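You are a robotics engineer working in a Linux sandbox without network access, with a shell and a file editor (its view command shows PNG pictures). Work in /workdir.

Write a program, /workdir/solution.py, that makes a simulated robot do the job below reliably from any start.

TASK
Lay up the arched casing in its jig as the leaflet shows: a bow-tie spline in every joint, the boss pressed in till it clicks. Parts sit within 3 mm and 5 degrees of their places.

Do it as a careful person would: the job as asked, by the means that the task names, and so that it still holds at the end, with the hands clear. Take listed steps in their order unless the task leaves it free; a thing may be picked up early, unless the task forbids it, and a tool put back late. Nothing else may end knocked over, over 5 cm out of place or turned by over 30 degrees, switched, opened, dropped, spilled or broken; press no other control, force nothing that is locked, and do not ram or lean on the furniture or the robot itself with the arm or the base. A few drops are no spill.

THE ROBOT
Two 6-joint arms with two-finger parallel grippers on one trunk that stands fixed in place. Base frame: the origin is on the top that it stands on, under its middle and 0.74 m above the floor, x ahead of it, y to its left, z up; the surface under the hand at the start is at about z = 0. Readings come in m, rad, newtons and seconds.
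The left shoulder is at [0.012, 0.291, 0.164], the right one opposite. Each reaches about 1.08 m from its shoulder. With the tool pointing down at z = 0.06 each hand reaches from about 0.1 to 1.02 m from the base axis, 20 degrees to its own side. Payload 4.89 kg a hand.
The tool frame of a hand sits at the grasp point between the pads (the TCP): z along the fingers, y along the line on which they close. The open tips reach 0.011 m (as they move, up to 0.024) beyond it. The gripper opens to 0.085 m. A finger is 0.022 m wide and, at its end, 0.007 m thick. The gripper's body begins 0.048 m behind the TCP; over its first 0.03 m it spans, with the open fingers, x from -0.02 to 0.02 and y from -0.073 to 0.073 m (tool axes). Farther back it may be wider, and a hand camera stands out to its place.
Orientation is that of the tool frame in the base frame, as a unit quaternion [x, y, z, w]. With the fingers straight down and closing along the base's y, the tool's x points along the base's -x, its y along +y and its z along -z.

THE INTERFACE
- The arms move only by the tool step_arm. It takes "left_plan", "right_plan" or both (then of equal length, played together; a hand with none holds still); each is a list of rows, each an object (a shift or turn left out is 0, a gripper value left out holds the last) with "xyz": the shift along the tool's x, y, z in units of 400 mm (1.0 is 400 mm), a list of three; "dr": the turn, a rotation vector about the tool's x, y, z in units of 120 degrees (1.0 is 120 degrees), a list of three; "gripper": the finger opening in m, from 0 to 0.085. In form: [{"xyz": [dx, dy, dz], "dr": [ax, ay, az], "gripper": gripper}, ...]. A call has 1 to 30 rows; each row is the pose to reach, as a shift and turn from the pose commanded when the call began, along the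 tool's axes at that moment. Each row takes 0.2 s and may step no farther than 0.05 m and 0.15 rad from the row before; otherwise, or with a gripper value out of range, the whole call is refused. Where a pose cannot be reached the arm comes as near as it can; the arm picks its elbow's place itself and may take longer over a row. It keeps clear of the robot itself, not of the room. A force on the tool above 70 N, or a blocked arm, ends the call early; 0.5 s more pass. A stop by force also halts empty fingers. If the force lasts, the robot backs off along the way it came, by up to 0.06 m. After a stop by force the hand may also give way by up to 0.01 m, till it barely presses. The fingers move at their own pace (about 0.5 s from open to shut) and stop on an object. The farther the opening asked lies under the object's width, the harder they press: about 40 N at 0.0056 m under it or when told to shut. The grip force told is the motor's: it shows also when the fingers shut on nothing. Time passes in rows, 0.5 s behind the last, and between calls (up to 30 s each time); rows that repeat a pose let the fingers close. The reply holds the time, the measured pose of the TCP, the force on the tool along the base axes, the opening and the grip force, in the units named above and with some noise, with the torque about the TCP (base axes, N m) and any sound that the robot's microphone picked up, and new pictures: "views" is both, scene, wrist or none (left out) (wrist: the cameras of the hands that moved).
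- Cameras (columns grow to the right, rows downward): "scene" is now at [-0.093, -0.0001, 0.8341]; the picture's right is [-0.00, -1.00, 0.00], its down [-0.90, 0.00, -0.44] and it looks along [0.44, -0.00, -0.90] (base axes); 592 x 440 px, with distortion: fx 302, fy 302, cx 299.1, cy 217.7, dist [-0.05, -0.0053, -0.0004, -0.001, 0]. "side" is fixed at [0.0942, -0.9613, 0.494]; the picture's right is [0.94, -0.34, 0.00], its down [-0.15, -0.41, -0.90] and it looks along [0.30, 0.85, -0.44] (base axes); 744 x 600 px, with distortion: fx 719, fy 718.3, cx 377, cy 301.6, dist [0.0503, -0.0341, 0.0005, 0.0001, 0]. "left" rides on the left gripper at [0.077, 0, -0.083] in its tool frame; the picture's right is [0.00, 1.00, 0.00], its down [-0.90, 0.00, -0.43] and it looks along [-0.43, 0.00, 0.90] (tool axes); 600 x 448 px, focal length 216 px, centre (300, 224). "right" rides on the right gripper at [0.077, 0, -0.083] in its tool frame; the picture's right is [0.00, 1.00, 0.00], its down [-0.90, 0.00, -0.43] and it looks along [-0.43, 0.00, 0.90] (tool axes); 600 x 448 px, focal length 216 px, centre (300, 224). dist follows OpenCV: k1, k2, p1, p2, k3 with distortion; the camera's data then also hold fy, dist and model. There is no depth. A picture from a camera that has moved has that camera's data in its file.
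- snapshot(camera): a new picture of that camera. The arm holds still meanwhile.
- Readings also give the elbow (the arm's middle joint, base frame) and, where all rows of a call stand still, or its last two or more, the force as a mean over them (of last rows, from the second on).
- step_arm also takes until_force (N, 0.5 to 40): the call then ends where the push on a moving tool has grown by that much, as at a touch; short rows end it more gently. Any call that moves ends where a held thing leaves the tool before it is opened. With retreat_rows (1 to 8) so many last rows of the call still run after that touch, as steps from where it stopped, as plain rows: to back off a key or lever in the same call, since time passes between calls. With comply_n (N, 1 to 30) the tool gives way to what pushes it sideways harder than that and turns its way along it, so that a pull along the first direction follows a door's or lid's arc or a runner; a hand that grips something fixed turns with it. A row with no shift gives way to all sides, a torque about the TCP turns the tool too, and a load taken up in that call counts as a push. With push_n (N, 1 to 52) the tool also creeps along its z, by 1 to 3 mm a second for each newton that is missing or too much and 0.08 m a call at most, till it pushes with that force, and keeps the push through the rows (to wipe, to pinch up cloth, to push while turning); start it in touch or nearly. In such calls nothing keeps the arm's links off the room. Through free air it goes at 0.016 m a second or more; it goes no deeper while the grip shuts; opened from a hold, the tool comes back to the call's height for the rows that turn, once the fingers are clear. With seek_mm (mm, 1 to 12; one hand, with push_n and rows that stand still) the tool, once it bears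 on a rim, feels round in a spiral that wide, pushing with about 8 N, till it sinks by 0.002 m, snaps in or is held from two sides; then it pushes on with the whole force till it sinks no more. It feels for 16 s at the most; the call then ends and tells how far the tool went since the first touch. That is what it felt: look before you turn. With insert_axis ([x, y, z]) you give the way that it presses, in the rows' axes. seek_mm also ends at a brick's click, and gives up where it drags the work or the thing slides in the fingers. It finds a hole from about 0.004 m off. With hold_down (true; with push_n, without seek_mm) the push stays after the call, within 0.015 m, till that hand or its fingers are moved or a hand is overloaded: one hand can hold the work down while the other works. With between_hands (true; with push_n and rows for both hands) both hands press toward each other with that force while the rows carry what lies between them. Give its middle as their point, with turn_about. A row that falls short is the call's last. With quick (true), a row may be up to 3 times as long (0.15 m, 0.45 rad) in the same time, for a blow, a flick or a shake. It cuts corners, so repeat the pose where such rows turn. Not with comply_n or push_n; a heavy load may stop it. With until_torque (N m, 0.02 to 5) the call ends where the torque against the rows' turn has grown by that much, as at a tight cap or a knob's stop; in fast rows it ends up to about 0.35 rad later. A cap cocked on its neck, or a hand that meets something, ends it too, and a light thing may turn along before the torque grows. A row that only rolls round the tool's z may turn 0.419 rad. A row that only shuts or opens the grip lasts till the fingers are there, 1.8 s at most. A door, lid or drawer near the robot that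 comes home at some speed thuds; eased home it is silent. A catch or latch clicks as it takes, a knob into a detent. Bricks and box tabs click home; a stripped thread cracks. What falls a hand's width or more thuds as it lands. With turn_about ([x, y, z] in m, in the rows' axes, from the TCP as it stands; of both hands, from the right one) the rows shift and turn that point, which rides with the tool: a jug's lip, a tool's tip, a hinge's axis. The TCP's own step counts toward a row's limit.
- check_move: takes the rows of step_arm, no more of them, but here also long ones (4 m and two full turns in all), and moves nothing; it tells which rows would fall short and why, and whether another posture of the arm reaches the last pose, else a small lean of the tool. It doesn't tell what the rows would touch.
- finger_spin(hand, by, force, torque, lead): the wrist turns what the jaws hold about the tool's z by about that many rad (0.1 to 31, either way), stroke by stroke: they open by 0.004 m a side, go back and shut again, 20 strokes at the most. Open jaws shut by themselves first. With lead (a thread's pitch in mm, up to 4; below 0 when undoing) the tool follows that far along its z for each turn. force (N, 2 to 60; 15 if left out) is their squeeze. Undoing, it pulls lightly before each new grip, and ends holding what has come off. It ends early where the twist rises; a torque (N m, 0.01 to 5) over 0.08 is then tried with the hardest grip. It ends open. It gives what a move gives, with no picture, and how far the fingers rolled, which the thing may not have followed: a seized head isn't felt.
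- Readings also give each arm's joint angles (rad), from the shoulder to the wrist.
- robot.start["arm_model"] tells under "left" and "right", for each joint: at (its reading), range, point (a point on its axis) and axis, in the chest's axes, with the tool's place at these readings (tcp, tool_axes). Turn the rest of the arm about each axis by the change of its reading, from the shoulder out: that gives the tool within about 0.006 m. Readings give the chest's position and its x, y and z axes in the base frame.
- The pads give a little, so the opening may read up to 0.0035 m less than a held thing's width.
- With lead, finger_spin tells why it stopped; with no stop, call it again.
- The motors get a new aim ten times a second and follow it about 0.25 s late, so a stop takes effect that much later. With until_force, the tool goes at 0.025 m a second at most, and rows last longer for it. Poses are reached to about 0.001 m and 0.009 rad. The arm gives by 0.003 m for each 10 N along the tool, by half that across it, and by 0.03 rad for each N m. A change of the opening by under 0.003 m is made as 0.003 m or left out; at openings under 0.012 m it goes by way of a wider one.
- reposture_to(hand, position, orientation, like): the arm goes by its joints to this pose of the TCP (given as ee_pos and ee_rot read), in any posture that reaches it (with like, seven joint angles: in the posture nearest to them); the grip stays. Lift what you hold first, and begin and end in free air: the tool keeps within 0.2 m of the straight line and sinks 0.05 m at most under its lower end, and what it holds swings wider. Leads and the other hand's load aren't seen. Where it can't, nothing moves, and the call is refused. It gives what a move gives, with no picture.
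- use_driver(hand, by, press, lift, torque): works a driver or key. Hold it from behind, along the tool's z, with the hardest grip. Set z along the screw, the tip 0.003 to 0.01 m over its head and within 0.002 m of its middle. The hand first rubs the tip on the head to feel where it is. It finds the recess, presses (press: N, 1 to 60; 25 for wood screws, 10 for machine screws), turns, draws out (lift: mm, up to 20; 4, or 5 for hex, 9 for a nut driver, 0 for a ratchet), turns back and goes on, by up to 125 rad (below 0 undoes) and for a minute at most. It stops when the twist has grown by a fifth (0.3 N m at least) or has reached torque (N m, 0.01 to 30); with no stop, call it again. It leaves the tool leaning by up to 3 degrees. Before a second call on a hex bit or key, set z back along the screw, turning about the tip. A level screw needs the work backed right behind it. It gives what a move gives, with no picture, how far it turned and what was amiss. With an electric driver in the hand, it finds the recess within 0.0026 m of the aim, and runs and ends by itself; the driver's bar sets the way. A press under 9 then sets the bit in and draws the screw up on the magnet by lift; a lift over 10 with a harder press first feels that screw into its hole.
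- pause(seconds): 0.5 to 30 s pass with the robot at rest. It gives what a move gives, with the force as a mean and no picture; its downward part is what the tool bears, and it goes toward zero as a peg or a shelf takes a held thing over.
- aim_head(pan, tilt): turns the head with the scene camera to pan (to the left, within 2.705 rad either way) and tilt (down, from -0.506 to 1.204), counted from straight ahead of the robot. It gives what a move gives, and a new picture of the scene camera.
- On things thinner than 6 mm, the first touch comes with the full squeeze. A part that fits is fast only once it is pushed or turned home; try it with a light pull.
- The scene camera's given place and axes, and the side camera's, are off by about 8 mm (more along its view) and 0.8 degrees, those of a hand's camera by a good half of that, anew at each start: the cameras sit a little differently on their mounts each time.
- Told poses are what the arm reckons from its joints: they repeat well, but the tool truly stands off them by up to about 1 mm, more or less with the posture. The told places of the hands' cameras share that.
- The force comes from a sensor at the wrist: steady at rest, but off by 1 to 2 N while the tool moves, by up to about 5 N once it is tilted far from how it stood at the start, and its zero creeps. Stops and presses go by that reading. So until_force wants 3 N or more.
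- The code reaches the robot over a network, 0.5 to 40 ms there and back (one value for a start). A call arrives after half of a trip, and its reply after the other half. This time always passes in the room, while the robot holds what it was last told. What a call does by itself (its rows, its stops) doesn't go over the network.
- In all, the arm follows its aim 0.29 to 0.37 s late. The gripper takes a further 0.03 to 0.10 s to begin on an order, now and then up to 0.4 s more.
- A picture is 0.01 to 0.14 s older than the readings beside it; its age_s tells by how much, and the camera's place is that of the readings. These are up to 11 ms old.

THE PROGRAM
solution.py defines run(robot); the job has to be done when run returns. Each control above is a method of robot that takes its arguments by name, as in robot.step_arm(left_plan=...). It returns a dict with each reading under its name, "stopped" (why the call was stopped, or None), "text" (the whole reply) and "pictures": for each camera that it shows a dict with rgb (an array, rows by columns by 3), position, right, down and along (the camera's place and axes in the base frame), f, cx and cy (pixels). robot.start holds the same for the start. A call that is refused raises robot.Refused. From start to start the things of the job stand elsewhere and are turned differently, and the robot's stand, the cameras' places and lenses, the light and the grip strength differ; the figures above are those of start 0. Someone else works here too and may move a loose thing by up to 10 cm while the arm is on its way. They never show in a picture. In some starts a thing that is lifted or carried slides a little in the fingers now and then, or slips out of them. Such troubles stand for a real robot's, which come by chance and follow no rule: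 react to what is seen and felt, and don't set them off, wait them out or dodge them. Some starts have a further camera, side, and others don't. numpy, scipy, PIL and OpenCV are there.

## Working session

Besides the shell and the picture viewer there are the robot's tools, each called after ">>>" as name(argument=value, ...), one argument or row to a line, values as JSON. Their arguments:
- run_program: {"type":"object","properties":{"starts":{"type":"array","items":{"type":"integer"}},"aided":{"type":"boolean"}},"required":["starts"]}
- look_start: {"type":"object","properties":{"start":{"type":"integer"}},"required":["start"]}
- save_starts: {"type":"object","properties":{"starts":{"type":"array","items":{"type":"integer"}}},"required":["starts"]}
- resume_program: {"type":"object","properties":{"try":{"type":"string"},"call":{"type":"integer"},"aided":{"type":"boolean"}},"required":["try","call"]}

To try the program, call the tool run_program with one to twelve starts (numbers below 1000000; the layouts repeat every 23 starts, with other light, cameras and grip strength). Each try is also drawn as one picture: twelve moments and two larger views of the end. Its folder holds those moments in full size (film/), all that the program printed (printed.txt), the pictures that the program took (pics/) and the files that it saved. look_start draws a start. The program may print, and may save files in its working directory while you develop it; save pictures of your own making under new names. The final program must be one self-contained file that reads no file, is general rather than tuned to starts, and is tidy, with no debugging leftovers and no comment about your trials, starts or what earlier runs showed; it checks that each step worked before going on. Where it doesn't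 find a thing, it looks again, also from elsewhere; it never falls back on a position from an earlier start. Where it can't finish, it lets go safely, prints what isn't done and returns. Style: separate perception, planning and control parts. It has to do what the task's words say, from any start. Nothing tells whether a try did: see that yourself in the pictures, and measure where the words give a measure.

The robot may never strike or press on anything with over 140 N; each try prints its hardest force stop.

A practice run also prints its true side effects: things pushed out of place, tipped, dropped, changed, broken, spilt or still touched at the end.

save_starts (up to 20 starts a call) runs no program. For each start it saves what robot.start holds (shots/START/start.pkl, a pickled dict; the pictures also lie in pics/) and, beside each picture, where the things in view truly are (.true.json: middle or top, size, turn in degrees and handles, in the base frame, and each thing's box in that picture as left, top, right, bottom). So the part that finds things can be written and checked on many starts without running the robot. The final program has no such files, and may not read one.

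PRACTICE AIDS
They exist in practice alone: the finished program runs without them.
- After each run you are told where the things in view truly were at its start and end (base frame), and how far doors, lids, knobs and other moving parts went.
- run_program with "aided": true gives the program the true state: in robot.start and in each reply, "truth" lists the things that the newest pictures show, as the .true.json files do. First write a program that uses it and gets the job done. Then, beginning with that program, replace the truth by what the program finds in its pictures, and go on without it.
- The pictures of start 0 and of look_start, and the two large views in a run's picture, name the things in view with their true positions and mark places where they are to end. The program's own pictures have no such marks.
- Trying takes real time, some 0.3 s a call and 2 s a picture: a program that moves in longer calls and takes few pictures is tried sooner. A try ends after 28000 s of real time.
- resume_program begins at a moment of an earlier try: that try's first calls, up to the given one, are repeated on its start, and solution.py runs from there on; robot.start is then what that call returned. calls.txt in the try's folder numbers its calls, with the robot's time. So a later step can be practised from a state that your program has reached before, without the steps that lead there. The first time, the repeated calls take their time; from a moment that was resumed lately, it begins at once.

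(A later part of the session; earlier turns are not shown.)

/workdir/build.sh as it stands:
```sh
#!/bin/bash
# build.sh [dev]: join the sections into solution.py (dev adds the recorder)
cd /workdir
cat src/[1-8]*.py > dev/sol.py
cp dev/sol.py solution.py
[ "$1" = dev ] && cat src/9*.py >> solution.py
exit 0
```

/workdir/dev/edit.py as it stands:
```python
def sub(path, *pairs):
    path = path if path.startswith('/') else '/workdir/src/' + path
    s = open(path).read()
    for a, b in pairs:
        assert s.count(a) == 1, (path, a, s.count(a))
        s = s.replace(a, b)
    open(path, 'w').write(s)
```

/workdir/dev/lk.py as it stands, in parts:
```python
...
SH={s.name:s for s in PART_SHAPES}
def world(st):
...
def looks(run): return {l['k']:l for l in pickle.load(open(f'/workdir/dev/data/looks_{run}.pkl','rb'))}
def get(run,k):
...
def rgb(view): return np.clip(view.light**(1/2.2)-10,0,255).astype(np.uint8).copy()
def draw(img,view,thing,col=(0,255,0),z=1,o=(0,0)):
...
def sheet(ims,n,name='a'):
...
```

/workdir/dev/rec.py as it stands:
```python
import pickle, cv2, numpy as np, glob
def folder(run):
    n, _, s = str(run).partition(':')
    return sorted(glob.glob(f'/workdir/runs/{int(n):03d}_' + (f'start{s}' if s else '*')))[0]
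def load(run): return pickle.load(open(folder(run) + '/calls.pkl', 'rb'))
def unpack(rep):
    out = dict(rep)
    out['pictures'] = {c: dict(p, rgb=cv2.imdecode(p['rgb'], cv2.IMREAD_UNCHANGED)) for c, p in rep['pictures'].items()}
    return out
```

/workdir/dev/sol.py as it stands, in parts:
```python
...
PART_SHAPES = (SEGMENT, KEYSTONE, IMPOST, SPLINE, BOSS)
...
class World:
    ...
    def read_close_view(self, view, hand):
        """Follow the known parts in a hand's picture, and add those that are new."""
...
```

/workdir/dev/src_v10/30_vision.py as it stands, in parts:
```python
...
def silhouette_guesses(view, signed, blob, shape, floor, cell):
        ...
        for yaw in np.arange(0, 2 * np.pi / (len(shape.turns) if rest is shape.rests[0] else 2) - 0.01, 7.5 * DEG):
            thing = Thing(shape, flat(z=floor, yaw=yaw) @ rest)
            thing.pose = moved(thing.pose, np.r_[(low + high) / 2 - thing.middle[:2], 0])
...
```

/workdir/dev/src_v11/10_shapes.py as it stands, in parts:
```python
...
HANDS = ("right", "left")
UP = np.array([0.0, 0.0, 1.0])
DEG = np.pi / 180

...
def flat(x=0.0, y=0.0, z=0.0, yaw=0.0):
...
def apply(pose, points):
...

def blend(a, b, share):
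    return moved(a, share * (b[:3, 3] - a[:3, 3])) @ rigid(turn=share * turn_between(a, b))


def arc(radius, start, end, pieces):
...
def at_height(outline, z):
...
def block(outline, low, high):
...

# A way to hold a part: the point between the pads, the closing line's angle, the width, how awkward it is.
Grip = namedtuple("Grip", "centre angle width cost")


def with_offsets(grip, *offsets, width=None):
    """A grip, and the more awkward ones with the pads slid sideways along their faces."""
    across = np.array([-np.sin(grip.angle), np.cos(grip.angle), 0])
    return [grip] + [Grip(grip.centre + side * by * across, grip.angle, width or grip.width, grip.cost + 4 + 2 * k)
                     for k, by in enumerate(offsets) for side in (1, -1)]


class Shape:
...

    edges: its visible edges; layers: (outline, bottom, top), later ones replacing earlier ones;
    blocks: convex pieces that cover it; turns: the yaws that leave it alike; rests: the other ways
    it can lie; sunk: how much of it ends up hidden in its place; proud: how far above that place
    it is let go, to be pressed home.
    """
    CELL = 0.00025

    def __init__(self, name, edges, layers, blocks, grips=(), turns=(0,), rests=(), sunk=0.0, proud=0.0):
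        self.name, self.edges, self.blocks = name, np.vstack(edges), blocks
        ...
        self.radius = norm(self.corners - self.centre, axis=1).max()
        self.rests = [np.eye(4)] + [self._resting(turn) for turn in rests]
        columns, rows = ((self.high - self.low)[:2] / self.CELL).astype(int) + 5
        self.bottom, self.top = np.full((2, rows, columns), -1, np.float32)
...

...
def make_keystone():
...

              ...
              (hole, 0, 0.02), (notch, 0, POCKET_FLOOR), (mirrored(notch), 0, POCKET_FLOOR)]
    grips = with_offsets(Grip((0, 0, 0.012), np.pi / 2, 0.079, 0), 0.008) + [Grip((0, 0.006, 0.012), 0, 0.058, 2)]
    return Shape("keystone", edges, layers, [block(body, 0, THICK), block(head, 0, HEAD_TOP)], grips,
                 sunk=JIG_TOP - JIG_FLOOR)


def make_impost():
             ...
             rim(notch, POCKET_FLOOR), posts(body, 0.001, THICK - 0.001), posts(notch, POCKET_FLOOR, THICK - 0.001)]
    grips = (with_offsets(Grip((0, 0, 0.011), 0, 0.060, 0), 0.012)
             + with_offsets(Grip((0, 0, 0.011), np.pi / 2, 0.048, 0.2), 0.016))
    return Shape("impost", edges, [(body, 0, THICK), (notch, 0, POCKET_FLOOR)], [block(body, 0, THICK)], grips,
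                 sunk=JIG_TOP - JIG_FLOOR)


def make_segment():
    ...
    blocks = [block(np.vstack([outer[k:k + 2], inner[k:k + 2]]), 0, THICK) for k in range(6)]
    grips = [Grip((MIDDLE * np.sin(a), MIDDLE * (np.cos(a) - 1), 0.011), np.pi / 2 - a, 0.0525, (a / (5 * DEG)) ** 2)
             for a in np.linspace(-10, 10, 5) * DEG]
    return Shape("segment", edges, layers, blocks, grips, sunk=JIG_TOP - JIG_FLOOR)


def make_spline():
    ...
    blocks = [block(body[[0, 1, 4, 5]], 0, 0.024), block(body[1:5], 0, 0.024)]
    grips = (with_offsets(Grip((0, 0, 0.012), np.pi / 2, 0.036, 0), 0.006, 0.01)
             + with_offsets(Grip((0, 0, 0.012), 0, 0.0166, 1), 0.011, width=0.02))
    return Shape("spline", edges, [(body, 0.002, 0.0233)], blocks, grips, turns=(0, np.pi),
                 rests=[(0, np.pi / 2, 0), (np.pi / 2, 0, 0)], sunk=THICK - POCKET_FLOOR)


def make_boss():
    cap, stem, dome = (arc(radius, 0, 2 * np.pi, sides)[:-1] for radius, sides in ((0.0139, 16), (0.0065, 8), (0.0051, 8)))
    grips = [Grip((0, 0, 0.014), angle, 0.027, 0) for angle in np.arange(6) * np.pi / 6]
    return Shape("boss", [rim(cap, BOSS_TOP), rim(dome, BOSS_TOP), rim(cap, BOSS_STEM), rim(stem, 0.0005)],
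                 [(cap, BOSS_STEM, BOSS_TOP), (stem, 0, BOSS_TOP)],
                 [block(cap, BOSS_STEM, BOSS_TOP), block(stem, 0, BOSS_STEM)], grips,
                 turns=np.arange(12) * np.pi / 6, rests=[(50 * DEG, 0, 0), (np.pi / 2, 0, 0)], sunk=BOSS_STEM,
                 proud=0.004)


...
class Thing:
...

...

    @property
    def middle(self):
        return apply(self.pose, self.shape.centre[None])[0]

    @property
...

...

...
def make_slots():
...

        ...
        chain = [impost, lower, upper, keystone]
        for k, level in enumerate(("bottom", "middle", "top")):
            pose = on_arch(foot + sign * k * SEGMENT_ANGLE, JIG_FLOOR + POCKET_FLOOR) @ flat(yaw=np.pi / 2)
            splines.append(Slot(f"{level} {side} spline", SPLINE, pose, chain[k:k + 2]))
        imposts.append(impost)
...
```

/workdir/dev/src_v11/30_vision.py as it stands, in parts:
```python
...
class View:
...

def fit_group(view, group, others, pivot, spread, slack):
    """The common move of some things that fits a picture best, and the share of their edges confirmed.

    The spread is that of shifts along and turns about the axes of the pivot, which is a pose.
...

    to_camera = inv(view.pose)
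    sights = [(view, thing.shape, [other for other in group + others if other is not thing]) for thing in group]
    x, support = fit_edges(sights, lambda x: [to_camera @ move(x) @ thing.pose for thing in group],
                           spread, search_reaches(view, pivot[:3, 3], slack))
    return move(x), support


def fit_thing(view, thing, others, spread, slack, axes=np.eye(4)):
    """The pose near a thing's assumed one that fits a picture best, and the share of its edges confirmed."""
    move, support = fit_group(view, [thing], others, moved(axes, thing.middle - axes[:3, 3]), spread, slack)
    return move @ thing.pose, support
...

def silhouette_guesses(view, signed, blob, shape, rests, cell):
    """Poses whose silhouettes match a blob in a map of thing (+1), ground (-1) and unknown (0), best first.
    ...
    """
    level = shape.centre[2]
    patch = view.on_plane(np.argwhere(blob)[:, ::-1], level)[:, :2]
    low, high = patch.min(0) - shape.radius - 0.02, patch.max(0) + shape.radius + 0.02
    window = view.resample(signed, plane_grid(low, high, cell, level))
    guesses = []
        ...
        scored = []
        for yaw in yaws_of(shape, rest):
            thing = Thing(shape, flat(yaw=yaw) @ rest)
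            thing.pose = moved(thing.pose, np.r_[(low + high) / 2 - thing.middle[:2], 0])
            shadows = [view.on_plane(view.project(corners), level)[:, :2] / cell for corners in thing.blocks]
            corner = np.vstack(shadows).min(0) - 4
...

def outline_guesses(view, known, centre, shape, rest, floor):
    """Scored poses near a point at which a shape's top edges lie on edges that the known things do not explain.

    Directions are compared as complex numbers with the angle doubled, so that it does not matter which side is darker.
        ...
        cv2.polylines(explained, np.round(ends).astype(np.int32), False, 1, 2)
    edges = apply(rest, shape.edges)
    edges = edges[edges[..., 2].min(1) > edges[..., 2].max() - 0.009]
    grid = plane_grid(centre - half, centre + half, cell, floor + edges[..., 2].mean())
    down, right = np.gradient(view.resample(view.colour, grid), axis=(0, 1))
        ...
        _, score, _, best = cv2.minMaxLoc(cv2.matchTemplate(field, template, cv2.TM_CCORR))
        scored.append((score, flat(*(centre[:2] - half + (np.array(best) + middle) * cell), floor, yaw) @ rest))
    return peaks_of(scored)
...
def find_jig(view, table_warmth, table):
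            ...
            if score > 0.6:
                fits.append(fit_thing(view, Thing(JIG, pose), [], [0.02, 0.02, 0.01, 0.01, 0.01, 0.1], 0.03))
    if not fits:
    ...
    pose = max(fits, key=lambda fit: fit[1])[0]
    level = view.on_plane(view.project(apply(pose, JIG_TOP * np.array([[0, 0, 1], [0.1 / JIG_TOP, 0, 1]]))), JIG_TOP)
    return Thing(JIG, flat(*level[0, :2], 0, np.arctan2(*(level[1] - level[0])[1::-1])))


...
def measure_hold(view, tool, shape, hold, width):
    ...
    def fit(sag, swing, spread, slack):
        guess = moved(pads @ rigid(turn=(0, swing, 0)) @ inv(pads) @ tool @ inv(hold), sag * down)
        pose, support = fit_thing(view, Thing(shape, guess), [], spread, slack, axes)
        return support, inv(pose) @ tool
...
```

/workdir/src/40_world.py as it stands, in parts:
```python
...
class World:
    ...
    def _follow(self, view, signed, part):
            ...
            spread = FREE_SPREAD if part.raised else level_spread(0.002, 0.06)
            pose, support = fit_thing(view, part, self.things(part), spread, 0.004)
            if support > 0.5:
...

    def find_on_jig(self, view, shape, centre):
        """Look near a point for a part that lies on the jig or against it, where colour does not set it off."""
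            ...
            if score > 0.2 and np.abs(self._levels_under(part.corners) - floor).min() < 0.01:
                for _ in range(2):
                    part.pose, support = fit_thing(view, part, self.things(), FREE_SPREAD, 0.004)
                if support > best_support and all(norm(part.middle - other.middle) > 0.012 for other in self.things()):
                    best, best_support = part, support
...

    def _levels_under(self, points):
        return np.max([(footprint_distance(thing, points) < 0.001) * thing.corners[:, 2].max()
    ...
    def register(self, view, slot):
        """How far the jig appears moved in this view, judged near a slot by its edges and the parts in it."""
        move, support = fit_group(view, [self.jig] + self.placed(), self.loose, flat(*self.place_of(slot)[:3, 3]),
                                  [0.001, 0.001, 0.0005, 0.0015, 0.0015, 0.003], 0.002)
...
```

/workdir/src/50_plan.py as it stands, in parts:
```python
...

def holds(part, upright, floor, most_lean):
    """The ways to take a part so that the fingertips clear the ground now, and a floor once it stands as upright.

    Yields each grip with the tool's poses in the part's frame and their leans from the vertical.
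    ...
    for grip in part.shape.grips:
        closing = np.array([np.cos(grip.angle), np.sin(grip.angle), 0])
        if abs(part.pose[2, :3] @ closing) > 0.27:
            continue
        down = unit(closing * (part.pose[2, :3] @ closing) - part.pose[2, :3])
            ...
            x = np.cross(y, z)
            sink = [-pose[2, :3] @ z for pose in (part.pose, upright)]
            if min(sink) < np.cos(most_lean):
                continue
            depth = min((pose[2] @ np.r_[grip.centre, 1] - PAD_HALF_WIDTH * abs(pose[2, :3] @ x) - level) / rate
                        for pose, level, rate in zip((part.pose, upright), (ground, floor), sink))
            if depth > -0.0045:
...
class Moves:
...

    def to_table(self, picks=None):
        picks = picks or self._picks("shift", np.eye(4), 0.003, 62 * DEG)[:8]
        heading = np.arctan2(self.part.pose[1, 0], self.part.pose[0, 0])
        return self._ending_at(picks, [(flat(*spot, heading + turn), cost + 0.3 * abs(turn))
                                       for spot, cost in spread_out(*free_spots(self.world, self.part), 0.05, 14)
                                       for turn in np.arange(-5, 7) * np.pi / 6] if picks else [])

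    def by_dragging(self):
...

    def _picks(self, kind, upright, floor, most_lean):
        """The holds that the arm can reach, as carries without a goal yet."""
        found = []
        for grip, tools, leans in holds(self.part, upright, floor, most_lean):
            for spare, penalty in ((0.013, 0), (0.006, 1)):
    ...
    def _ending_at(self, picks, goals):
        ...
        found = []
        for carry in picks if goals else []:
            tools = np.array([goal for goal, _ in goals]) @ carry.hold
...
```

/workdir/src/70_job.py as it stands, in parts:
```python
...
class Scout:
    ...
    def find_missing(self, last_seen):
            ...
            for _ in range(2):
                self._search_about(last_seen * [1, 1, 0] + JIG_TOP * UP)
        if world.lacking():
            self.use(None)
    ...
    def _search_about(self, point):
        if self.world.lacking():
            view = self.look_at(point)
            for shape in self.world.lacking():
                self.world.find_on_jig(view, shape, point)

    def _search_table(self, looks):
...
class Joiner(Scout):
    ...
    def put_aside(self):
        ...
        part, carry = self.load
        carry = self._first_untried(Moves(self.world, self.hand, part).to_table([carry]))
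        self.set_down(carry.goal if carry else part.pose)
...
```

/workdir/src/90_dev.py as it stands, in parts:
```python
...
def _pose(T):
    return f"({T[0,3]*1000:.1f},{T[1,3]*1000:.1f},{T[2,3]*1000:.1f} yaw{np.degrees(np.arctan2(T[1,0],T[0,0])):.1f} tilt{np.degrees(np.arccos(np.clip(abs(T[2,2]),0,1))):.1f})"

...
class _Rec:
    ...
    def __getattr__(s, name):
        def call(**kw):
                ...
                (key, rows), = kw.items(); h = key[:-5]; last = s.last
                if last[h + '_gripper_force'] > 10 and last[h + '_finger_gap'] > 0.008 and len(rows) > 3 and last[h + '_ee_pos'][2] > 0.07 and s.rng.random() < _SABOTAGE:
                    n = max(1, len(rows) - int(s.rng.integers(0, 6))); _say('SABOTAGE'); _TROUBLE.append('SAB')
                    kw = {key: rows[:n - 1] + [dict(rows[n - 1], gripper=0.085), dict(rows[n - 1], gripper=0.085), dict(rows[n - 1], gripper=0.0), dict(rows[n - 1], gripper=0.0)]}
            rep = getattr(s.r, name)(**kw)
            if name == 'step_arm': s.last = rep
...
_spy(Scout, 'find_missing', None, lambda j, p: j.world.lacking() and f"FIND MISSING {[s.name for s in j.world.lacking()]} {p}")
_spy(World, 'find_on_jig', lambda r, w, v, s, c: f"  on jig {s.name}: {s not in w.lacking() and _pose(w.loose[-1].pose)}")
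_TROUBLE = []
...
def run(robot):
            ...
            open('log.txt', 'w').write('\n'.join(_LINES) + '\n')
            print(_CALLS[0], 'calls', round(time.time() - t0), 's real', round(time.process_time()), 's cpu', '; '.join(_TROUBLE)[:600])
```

View /workdir/view/a.png

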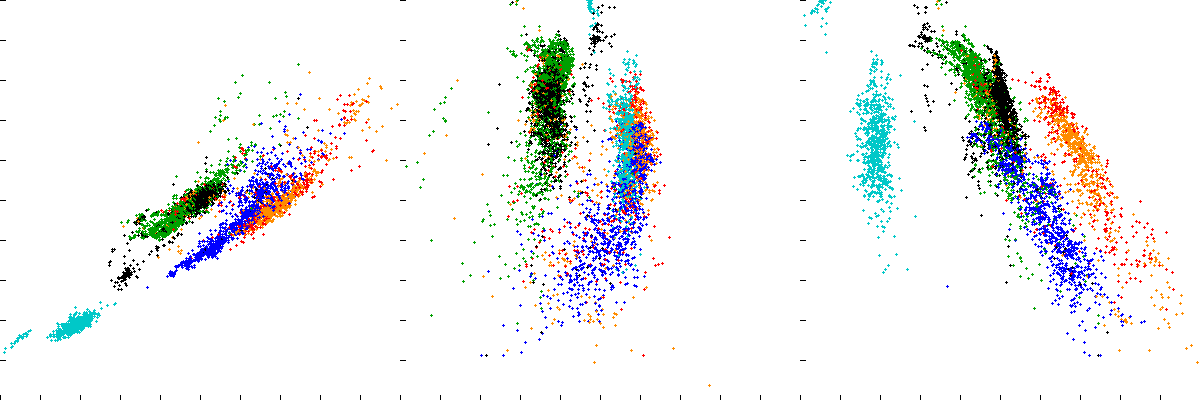

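```bash
cd /workdir/dev; python - <<'E'
from edit import sub
sub('10_shapes.py',
('''# A way to hold a part: the point between the pads, the closing line's angle, the width, how awkward it is.
Grip = namedtuple("Grip", "centre angle width cost")
''','''def level(angle):
    return np.array([np.cos(angle), np.sin(angle), 0])


# A way to hold a part: the point between the pads, the direction in which they close, the width, how awkward it is.
Grip = namedtuple("Grip", "centre closing width cost")
'''),
('''    across = np.array([-np.sin(grip.angle), np.cos(grip.angle), 0])
    return [grip] + [Grip(grip.centre + side * by * across, grip.angle, width or grip.width, grip.cost + 4 + 2 * k)
''','''    across = np.cross(UP, grip.closing)
    return [grip] + [Grip(grip.centre + side * by * across, grip.closing, width or grip.width, grip.cost + 4 + 2 * k)
'''),
('UP = np.array([0.0, 0.0, 1.0])\n','ALONG_X, ALONG_Y, UP = np.eye(3)\n'),
('''    blocks: convex pieces that cover it; turns: the yaws that leave it alike; rests: the other ways
    it can lie; sunk: how much of it ends up hidden in its place; proud: how far above that place
    it is let go, to be pressed home.
''','''    blocks: convex pieces that cover it; turns: the yaws that leave it alike; tips: the turns by which it can
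    fall over; sunk: how much of it ends up hidden in its place; proud: how far above that place it is let go,
    to be pressed home. Its rests are its poses on a flat ground, its leans those against a step.
'''),
('turns=(0,), rests=(), sunk','turns=(0,), tips=(), sunk'),
('''        self.rests = [np.eye(4)] + [self._resting(turn) for turn in rests]
''','''        self.rests = [np.eye(4)] + [self._resting(turn) for turn in tips]
        self.leans = [self._resting(share * np.array(turn)) for turn in tips for share in (1 / 3, 2 / 3)]
'''),
('''    grips = with_offsets(Grip((0, 0, 0.012), np.pi / 2, 0.079, 0), 0.008) + [Grip((0, 0.006, 0.012), 0, 0.058, 2)]
    return Shape("keystone", edges, layers, [block(body, 0, THICK), block(head, 0, HEAD_TOP)], grips,
                 sunk=JIG_TOP - JIG_FLOOR)
''','''    grips = with_offsets(Grip((0, 0, 0.012), ALONG_Y, 0.079, 0), 0.008) + [Grip((0, 0.006, 0.012), ALONG_X, 0.058, 2)]
    return Shape("keystone", edges, layers, [block(body, 0, THICK), block(head, 0, HEAD_TOP)], grips,
                 tips=[np.pi / 2 * level(angle * DEG) for angle in (0, 81, 180, -81)], sunk=JIG_TOP - JIG_FLOOR)
'''),
('''    grips = (with_offsets(Grip((0, 0, 0.011), 0, 0.060, 0), 0.012)
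             + with_offsets(Grip((0, 0, 0.011), np.pi / 2, 0.048, 0.2), 0.016))
    return Shape("impost", edges, [(body, 0, THICK), (notch, 0, POCKET_FLOOR)], [block(body, 0, THICK)], grips,
                 sunk=JIG_TOP - JIG_FLOOR)
''','''    grips = (with_offsets(Grip((0, 0, 0.011), ALONG_X, 0.060, 0), 0.012)
             + with_offsets(Grip((0, 0, 0.011), ALONG_Y, 0.048, 0.2), 0.016))
    return Shape("impost", edges, [(body, 0, THICK), (notch, 0, POCKET_FLOOR)], [block(body, 0, THICK)], grips,
                 tips=[np.pi / 2 * level(angle * DEG) for angle in (0, 90, 180, -90)], sunk=JIG_TOP - JIG_FLOOR)
'''),
('''    grips = [Grip((MIDDLE * np.sin(a), MIDDLE * (np.cos(a) - 1), 0.011), np.pi / 2 - a, 0.0525, (a / (5 * DEG)) ** 2)
             for a in np.linspace(-10, 10, 5) * DEG]
''','''    grips = [Grip(MIDDLE * (radial - ALONG_Y) + 0.011 * UP, radial, 0.0525, k ** 2)
             for k in range(-2, 3) for radial in [level((90 - 5 * k) * DEG)]]
'''),
('''    grips = (with_offsets(Grip((0, 0, 0.012), np.pi / 2, 0.036, 0), 0.006, 0.01)
             + with_offsets(Grip((0, 0, 0.012), 0, 0.0166, 1), 0.011, width=0.02))
''','''    grips = (with_offsets(Grip((0, 0, 0.012), ALONG_Y, 0.036, 0), 0.006, 0.01)
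             + with_offsets(Grip((0, 0, 0.012), ALONG_X, 0.0166, 1), 0.011, width=0.02)
             + [Grip((0, 0, 0.012), UP, 0.024, 0)])
'''),
('rests=[(0, np.pi / 2, 0), (np.pi / 2, 0, 0)], sunk','tips=[np.pi / 2 * ALONG_Y, np.pi / 2 * ALONG_X], sunk'),
('''    cap, stem, dome = (arc(radius, 0, 2 * np.pi, sides)[:-1] for radius, sides in ((0.0139, 16), (0.0065, 8), (0.0051, 8)))
    grips = [Grip((0, 0, 0.014), angle, 0.027, 0) for angle in np.arange(6) * np.pi / 6]
''','''    cap, stem, dome = (arc(radius, 0, 2 * np.pi, sides)[:-1]
                       for radius, sides in ((0.0139, 16), (0.0065, 8), (0.0051, 8)))
    grips = [Grip((0, 0, 0.014), level(angle), 0.027, 0) for angle in np.arange(6) * np.pi / 6]
'''),
('''                 turns=np.arange(12) * np.pi / 6, rests=[(50 * DEG, 0, 0), (np.pi / 2, 0, 0)], sunk=BOSS_STEM,
                 proud=0.004)
''','''                 turns=np.arange(12) * np.pi / 6, tips=[angle * DEG * ALONG_X for angle in (50, 90, 180)],
                 sunk=BOSS_STEM, proud=0.004)
'''),
('''    @property
    def upright(self):
        return self.pose[2, 2] > 0.95
''','''    @property
    def upright(self):
        return tilt_of(self.pose) < 20 * DEG
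'''),
('''def blend(a, b, share):''','''def tilt_of(pose):
    return np.arccos(np.clip(pose[2, 2], -1, 1))


def blend(a, b, share):'''),
('''        for k, level in enumerate(("bottom", "middle", "top")):''','''        for k, joint in enumerate(("bottom", "middle", "top")):'''),
('f"{level} {side} spline"','f"{joint} {side} spline"'))
sub('30_vision.py',
('''def fit_group(view, group, others, pivot, spread, slack):
    """The common move of some things that fits a picture best, and the share of their edges confirmed.
''','''def fit_group(views, group, others, pivot, spread, slack):
    """The common move of some things that fits some pictures best, and the share of their edges confirmed.
'''),
('''    to_camera = inv(view.pose)
    sights = [(view, thing.shape, [other for other in group + others if other is not thing]) for thing in group]
    x, support = fit_edges(sights, lambda x: [to_camera @ move(x) @ thing.pose for thing in group],
                           spread, search_reaches(view, pivot[:3, 3], slack))
''','''    pairs = list(itertools.product(views, group))
    sights = [(view, thing.shape, [other for other in group + others if other is not thing]) for view, thing in pairs]
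    x, support = fit_edges(sights, lambda x: [inv(view.pose) @ move(x) @ thing.pose for view, thing in pairs],
                           spread, search_reaches(views[0], pivot[:3, 3], slack))
'''),
('''def fit_thing(view, thing, others, spread, slack, axes=np.eye(4)):
    """The pose near a thing's assumed one that fits a picture best, and the share of its edges confirmed."""
    move, support = fit_group(view, [thing]''','''def fit_thing(views, thing, others, spread, slack, axes=np.eye(4)):
    """The pose near a thing's assumed one that fits some pictures best, and the share of its edges confirmed."""
    move, support = fit_group(views, [thing]'''),
('def silhouette_guesses(view, signed, blob, shape, rests, cell):','def silhouette_guesses(view, signed, blob, shape, rests, cell, floor=0.0):'),
('''    level = shape.centre[2]
    patch = view.on_plane(np.argwhere(blob)[:, ::-1], level)[:, :2]
''','''    height = floor + shape.centre[2]
    patch = view.on_plane(np.argwhere(blob)[:, ::-1], height)[:, :2]
'''),
('plane_grid(low, high, cell, level))','plane_grid(low, high, cell, height))'),
('thing = Thing(shape, flat(yaw=yaw) @ rest)','thing = Thing(shape, flat(z=floor, yaw=yaw) @ rest)'),
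('view.project(corners), level)','view.project(corners), height)'),
('''def outline_guesses(view, known, centre, shape, rest, floor):
    """Scored poses near a point at which a shape's top edges lie on edges that the known things do not explain.
''','''def outline_guesses(view, known, centre, shape, floor):
    """Scored poses near a point at which a shape's top edges lie on edges that the known things do not explain.
'''),
('''    edges = apply(rest, shape.edges)
    edges = edges[edges[..., 2].min(1) > edges[..., 2].max() - 0.009]
''','''    edges = shape.edges[shape.edges[..., 2].min(1) > shape.high[2] - 0.009]
'''),
('''    for yaw in yaws_of(shape, rest):
        at, values''','''    for yaw in yaws_of(shape, shape.rests[0]):
        at, values'''),
('floor, yaw) @ rest))','floor, yaw)))'),
('fit_thing(view, Thing(JIG, pose), [], [0.02, 0.02, 0.01, 0.01, 0.01, 0.1], 0.03)','fit_thing([view], Thing(JIG, pose), [], [0.02, 0.02, 0.01, 0.01, 0.01, 0.1], 0.03)'),
('''    level = view.on_plane(view.project(apply(pose, JIG_TOP * np.array([[0, 0, 1], [0.1 / JIG_TOP, 0, 1]]))), JIG_TOP)
    return Thing(JIG, flat(*level[0, :2], 0, np.arctan2(*(level[1] - level[0])[1::-1])))
''','''    origin, aside = view.on_plane(view.project(apply(pose, np.array([[0, 0, JIG_TOP], [0.1, 0, JIG_TOP]]))), JIG_TOP)
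    return Thing(JIG, flat(*origin[:2], 0, np.arctan2(*(aside - origin)[1::-1])))
'''),
('fit_thing(view, Thing(shape, guess), [], spread, slack, axes)','fit_thing([view], Thing(shape, guess), [], spread, slack, axes)'))
s=open('../src/40_world.py').read()
s=s.replace('fit_thing(view,','fit_thing([view],').replace('fit_group(view,','fit_group([view],')
a=s.index('    def find_on_jig'); b=s.index('    def _levels_under')
s=s[:a]+'''    def reddish_map(self, view):
        """Per pixel: +1 for unknown reddish wood, -1 for the jig, the segments and the table, 0 where it cannot show."""
        plate = (view.outline(self.jig.blocks) > 0) & ~view.covered
        if plate.sum() < 2000:
            return np.zeros_like(view.warmth)
        red, warmth = (hue - np.median(hue[plate]) for hue in (view.colour @ np.float32([1, -2.1, 1]), view.warmth))
        known = [corners for thing in self.things()[1:] + [self.leaflet] if thing.shape is not SEGMENT
                 for corners in thing.blocks]
        hidden = view.covered | (view.outline([at_height(self.table, 0)]) == 0) | grown(view.outline(known), 1)
        return np.clip(np.minimum((red - 0.12) / 0.04, (warmth + 0.4) / 0.08), -1, 1) * ~hidden

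    def find_on_jig(self, views, shape, centre):
        """Look near a point, in pictures from different sides, for a part that lies on the jig or against it."""
        maps = [self.reddish_map(view) for view in views]
        guesses = [guess for view, signed in zip(views, maps) for floor in (0, JIG_TOP, JIG_FLOOR + THICK)
                   for guess in self._guesses_on(floor, view, signed, shape, centre)]
        best, best_mark = None, 0.4
        for _, pose in sorted(guesses, key=lambda guess: -guess[0])[:24]:
            part = Thing(shape, pose)
            for _ in range(2):
                part.pose, support = fit_thing(views, part, self.things(), FREE_SPREAD, 0.004)
            judged, ground, clutter = np.transpose([silhouette_check(*pair, part) for pair in zip(views, maps)])
            doubt = 0.15 if shape is SEGMENT else (ground + 0.5 * clutter).mean() + (judged.min() < 0.2)
            mark = support - doubt - 0.03 * (not part.upright)
            if mark > best_mark and all(norm(part.middle - other.middle) > 0.012 for other in self.things()):
                best, best_mark = part, mark
        if best:
            self.loose.append(best)

    def _guesses_on(self, floor, view, signed, shape, centre):
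        """Scored poses for a part that rests on one level: a segment by its edges, the others by their colour."""
        def plausible(points):
            return np.abs(self._levels_under(points) - floor).min() < 0.01

        if shape is SEGMENT:
            return [(score, pose) for score, pose in outline_guesses(view, self.things(), centre, shape, floor)
                    if score > 0.2 and plausible(apply(pose, shape.corners))]
        guesses = []
        for blob in blobs_of(signed > 0.3, 100)[:3]:
            patch = view.on_plane(np.argwhere(blob)[::5, ::-1], floor + shape.centre[2])
            if np.ptp(patch, axis=0).max() < 0.2 and in_good_sight(view.eye, patch.mean(0)) and plausible(patch):
                guesses += silhouette_guesses(view, signed, blob, shape, shape.rests + shape.leans, shape.radius / 20, floor)
        return [(score, pose) for score, pose in guesses if score > 0.4]

'''+s[b:]
open('../src/40_world.py','w').write(s)
sub('50_plan.py',
('''def holds(part, upright, floor, most_lean):
    """The ways to take a part so that the fingertips clear the ground now, and a floor once it stands as upright.
''','''def holds(part, end, floor, most_lean):
    """The ways to take a part so that the fingertips clear the ground now, and a floor once it has an end pose.
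'''),
('''        closing = np.array([np.cos(grip.angle), np.sin(grip.angle), 0])
        if abs(part.pose[2, :3] @ closing) > 0.27:
''','''        closing = grip.closing
        if max(abs(pose[2, :3] @ closing) for pose in (part.pose, end)) > 0.33:
'''),
('for pose in (part.pose, upright)]','for pose in (part.pose, end)]'),
('''pose[2, :3] @ x) - level) / rate
                        for pose, level, rate in zip((part.pose, upright), (ground, floor), sink))''','''pose[2, :3] @ x) - height) / rate
                        for pose, height, rate in zip((part.pose, end), (ground, floor), sink))'''),
('''    def to_table(self, picks=None):
        picks = picks or self._picks("shift", np.eye(4), 0.003, 62 * DEG)[:8]
        heading = np.arctan2(self.part.pose[1, 0], self.part.pose[0, 0])
        return self._ending_at(picks, [(flat(*spot, heading + turn), cost + 0.3 * abs(turn))
                                       for spot, cost in spread_out(*free_spots(self.world, self.part), 0.05, 14)
                                       for turn in np.arange(-5, 7) * np.pi / 6] if picks else [])
''','''    def to_table(self, held=None):
        """The ways to a free spot, where the part ends no more tilted than it is; held: the carry under way, if any."""
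        part, found = self.part, []
        heading = np.arctan2(part.pose[1, 0], part.pose[0, 0])
        spots = spread_out(*free_spots(self.world, part), 0.05, 14)
        for rest in part.shape.rests:
            if spots and tilt_of(rest) < tilt_of(part.pose) + 40 * DEG:
                goals = [(flat(*spot, heading + turn) @ rest, cost + 0.3 * abs(turn) + 15 * tilt_of(rest))
                         for spot, cost in spots for turn in np.arange(-5, 7) * np.pi / 6]
                found += self._ending_at([held] if held else self._picks("shift", rest, 0.003, 62 * DEG)[:8], goals)
        return sorted(found, key=lambda carry: carry.cost)
'''),
('def _picks(self, kind, upright, floor, most_lean):','def _picks(self, kind, end, floor, most_lean):'),
('holds(self.part, upright, floor, most_lean)','holds(self.part, end, floor, most_lean)'),
('for carry in picks if goals else []:','for carry in picks:'))
sub('70_job.py',
('.to_table([carry]))','.to_table(carry))'),
('''            for _ in range(2):
                self._search_about(last_seen * [1, 1, 0] + JIG_TOP * UP)
''','''            self._search_about(last_seen * [1, 1, 0] + JIG_TOP * UP)
'''),
('''        if self.world.lacking():
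            view = self.look_at(point)
            for shape in self.world.lacking():
                self.world.find_on_jig(view, shape, point)
''','''        views = [self.look_at(point) for _ in range(2) if self.world.lacking()]
        for shape in self.world.lacking():
            self.world.find_on_jig(views, shape, point)
'''))
E
cd ..; ./build.sh dev; cd dev; cat > t_onjig.py <<'E'
from lk import *
import time
def test(run,k1,k2,shape,centre=None,show=None):
    _,v1,_,_=get(run,k1); w,v2,h,t=get(run,k2); shape=SH[shape]
    w.loose=[p for p in w.loose if not (p.shape is shape and (p.raised or not p.upright))]; n=len(w.loose)
    centre=v2.on_plane(np.array([[300,150.]]),JIG_TOP)[0] if centre is None else centre
    t0=time.time(); w.find_on_jig([v1,v2],shape,centre); p=w.loose[-1] if len(w.loose)>n else None
    tr=p and min(t,key=lambda x:norm(p.middle-x['centre']))
    print(run,k1,k2,round(time.time()-t0,1),'s',p and ((p.middle*1000).round(),round(np.degrees(tilt_of(p.pose))),'true',np.round(np.array(tr['centre'])*1000),tr['tilt']),flush=True)
    if show is not None and p:
        for v in (v1,v2):
            c=np.clip(v.project(p.middle[None])[0].astype(int),50,v.size-50); im=cv2.resize(rgb(v)[c[1]-50:c[1]+50,c[0]-50:c[0]+50],None,fx=2,fy=2); draw(im,v,p,z=2,o=c-50); show.append(im)
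if __name__=='__main__':
    ks=[k for k in looks('12:19') if k>=356]; show=[]
    test('12:16',100,102,'impost',show=show); test('12:16',104,106,'impost',show=show)
    for a,b in list(zip(ks,ks[1:]))[::2]: test('12:19',a,b,'spline',show=show)
    sheet(show[:24],6)
E
python t_onjig.py
```

```text
12:16 100 102 2.2 s (array([ 321., -131.,   49.]), 89, 'true', array([ 321., -131.,   48.]), 90)
12:16 104 106 2.2 s (array([ 316., -134.,   46.]), 88, 'true', array([ 321., -131.,   48.]), 90)
12:19 356 358 0.2 s None
12:19 360 362 0.9 s (array([357.,   4.,  44.]), 90, 'true', array([358.,   3.,  42.]), 90)
12:19 364 366 1.1 s None
12:19 368 370 1.2 s None
12:19 376 378 0.9 s None
12:19 381 385 0.0 s None
12:19 388 392 1.0 s None
12:19 394 396 0.0 s None
12:19 401 406 0.0 s None
12:19 408 412 0.0 s None
12:19 416 419 1.0 s None
12:19 422 424 1.5 s (array([358.,   4.,  41.]), 91, 'true', array([358.,   3.,  42.]), 90)
12:19 432 438 1.6 s (array([357.,   2.,  44.]), 89, 'true', array([358.,   3.,  42.]), 90)
12:19 441 447 1.6 s (array([357.,   1.,  45.]), 89, 'true', array([358.,   3.,  42.]), 90)
12:19 451 457 0.0 s None
12:19 461 467 1.5 s (array([357.,   2.,  45.]), 90, 'true', array([358.,   3.,  42.]), 90)
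12:19 470 476 1.6 s (array([357.,   2.,  45.]), 89, 'true', array([358.,   3.,  42.]), 90)
12:19 479 485 1.7 s (array([357.,   2.,  45.]), 89, 'true', array([358.,   3.,  42.]), 90)
12:19 489 495 0.0 s None
12:19 498 504 0.0 s None
12:19 508 514 1.5 s (array([357.,   1.,  45.]), 89, 'true', array([358.,   3.,  42.]), 90)
12:19 521 527 0.0 s None
```

View /workdir/view/a.png

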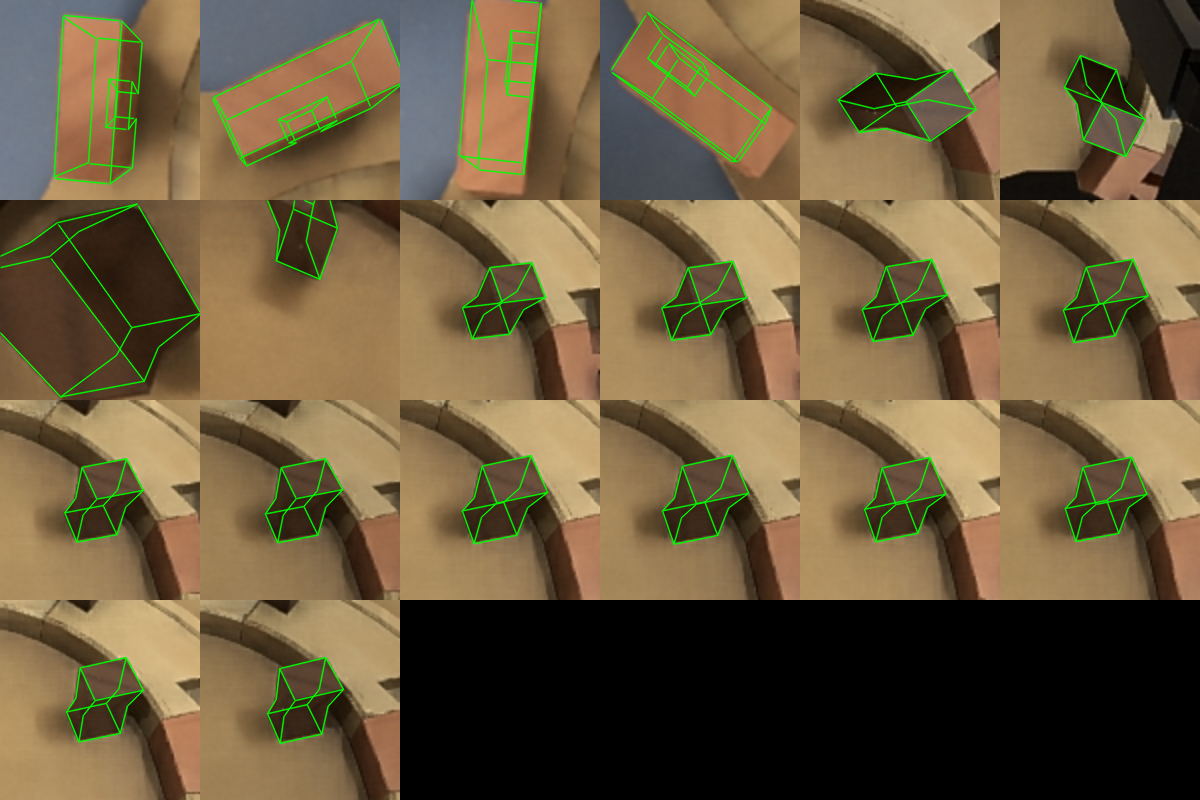

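```bash
cd /workdir/dev; cat > t_upset.py <<'E'
from lk import *
import sys,collections
for run in sys.argv[1:]:
    n=collections.Counter(); bad=[]
    for k in list(looks(run))[:34]:
        w,v,h,t=get(run,k); w.upset=set(PART_SHAPES); w.loose=[p for p in w.loose if p.raised]
        w.read_close_view(v,h)
        for p in w.loose:
            if p.raised or not t: continue
            tr=min(t,key=lambda x:norm(p.middle-x['centre'])); n[p.shape.name]+=1
            if p.shape.name not in tr['name'] or abs(np.degrees(tilt_of(p.pose))-tr['tilt'])>20 or norm(p.middle-tr['centre'])>0.008:
                bad.append(f"#{k} {p.shape.name} tilt{np.degrees(tilt_of(p.pose)):.0f} true {tr['name'][:5]} {tr['tilt']} d{p.seen_from:.2f} err{norm(p.middle-tr['centre'])*1000:.0f}")
    print(run,dict(n),len(bad),'\n   '.join(bad),flush=True)
E
(python t_upset.py 12:19 12:16 > /tmp/a.txt & python t_upset.py 12:12 12:14 > /tmp/b.txt; wait); cat /tmp/a.txt /tmp/b.txt
```

```text
12:19 {'impost': 6, 'keystone': 2, 'spline': 38, 'segment': 12, 'boss': 1} 1 #60 spline tilt90 true bow-t 0 d0.47 err4
12:16 {'segment': 2, 'impost': 7, 'spline': 68, 'keystone': 3, 'boss': 12} 7 #106 spline tilt90 true reede 90 d0.22 err51
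   #110 spline tilt90 true reede 90 d0.22 err51
   #114 spline tilt90 true reede 90 d0.22 err51
   #118 spline tilt90 true reede 90 d0.22 err50
   #122 spline tilt90 true reede 90 d0.22 err51
   #126 spline tilt90 true reede 90 d0.22 err51
   #138 spline tilt90 true reede 90 d0.22 err51
12:12 {'segment': 8, 'impost': 4, 'spline': 26, 'boss': 6, 'keystone': 1} 0 
12:14 {'segment': 9, 'impost': 5, 'spline': 24, 'boss': 7, 'keystone': 2} 1 #35 boss tilt180 true round 0 d0.36 err10
```

```bash
cd /workdir/dev; python - <<'E'
from edit import sub
s=open('../src/90_dev.py').read()
a=s.index("                if last[h + '_gripper_force'] > 10"); b=s.index("            rep = getattr(s.r, name)")
s=s[:a]+'''                g = last[h + '_finger_gap']; p = _SABOTAGE * (0.25 if g > 0.04 else 2 if 0.023 < g < 0.03 else 1)
                if last[h + '_gripper_force'] > 10 and g > 0.008 and len(rows) > 4 and last[h + '_ee_pos'][2] > 0.07 and s.rng.random() < p and _TROUBLE.count('SAB') < 7:
                    n = int(s.rng.integers(len(rows) // 3, len(rows))); _say('SABOTAGE'); _TROUBLE.append('SAB')
                    rows = rows + rows[-1:] * max(0, n + 6 - len(rows))
                    kw = {key: [dict(r, gripper=0.085 if k < n + 2 else 0.0) if k >= n else r for k, r in enumerate(rows)]}
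'''+s[b:]
s=s.replace("lambda r, w, v, s, c: f\"  on jig","lambda r, w, v, s, c: f\"  on jig")
s=s.replace("'; '.join(_TROUBLE)[:600]","'; '.join(t.replace('a part slipped out of the fingers', 'slip') for t in _TROUBLE)[:400]")
s=s.replace("np.arccos(np.clip(abs(T[2,2]),0,1))):.1f})\"","np.arccos(np.clip(T[2,2],-1,1))):.1f})\"")
open('../src/90_dev.py','w').write(s)
E
cat > ../sab.sh <<'E'
#!/bin/bash
cd /workdir; ./build.sh dev; sed -i "s/^_SABOTAGE = 0$/_SABOTAGE = $1/" solution.py; grep -n "^_SABOTAGE" solution.py; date
E
chmod +x ../sab.sh; ../sab.sh 0.35
```

```text
2014:_SABOTAGE = 0.35
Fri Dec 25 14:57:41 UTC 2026
```

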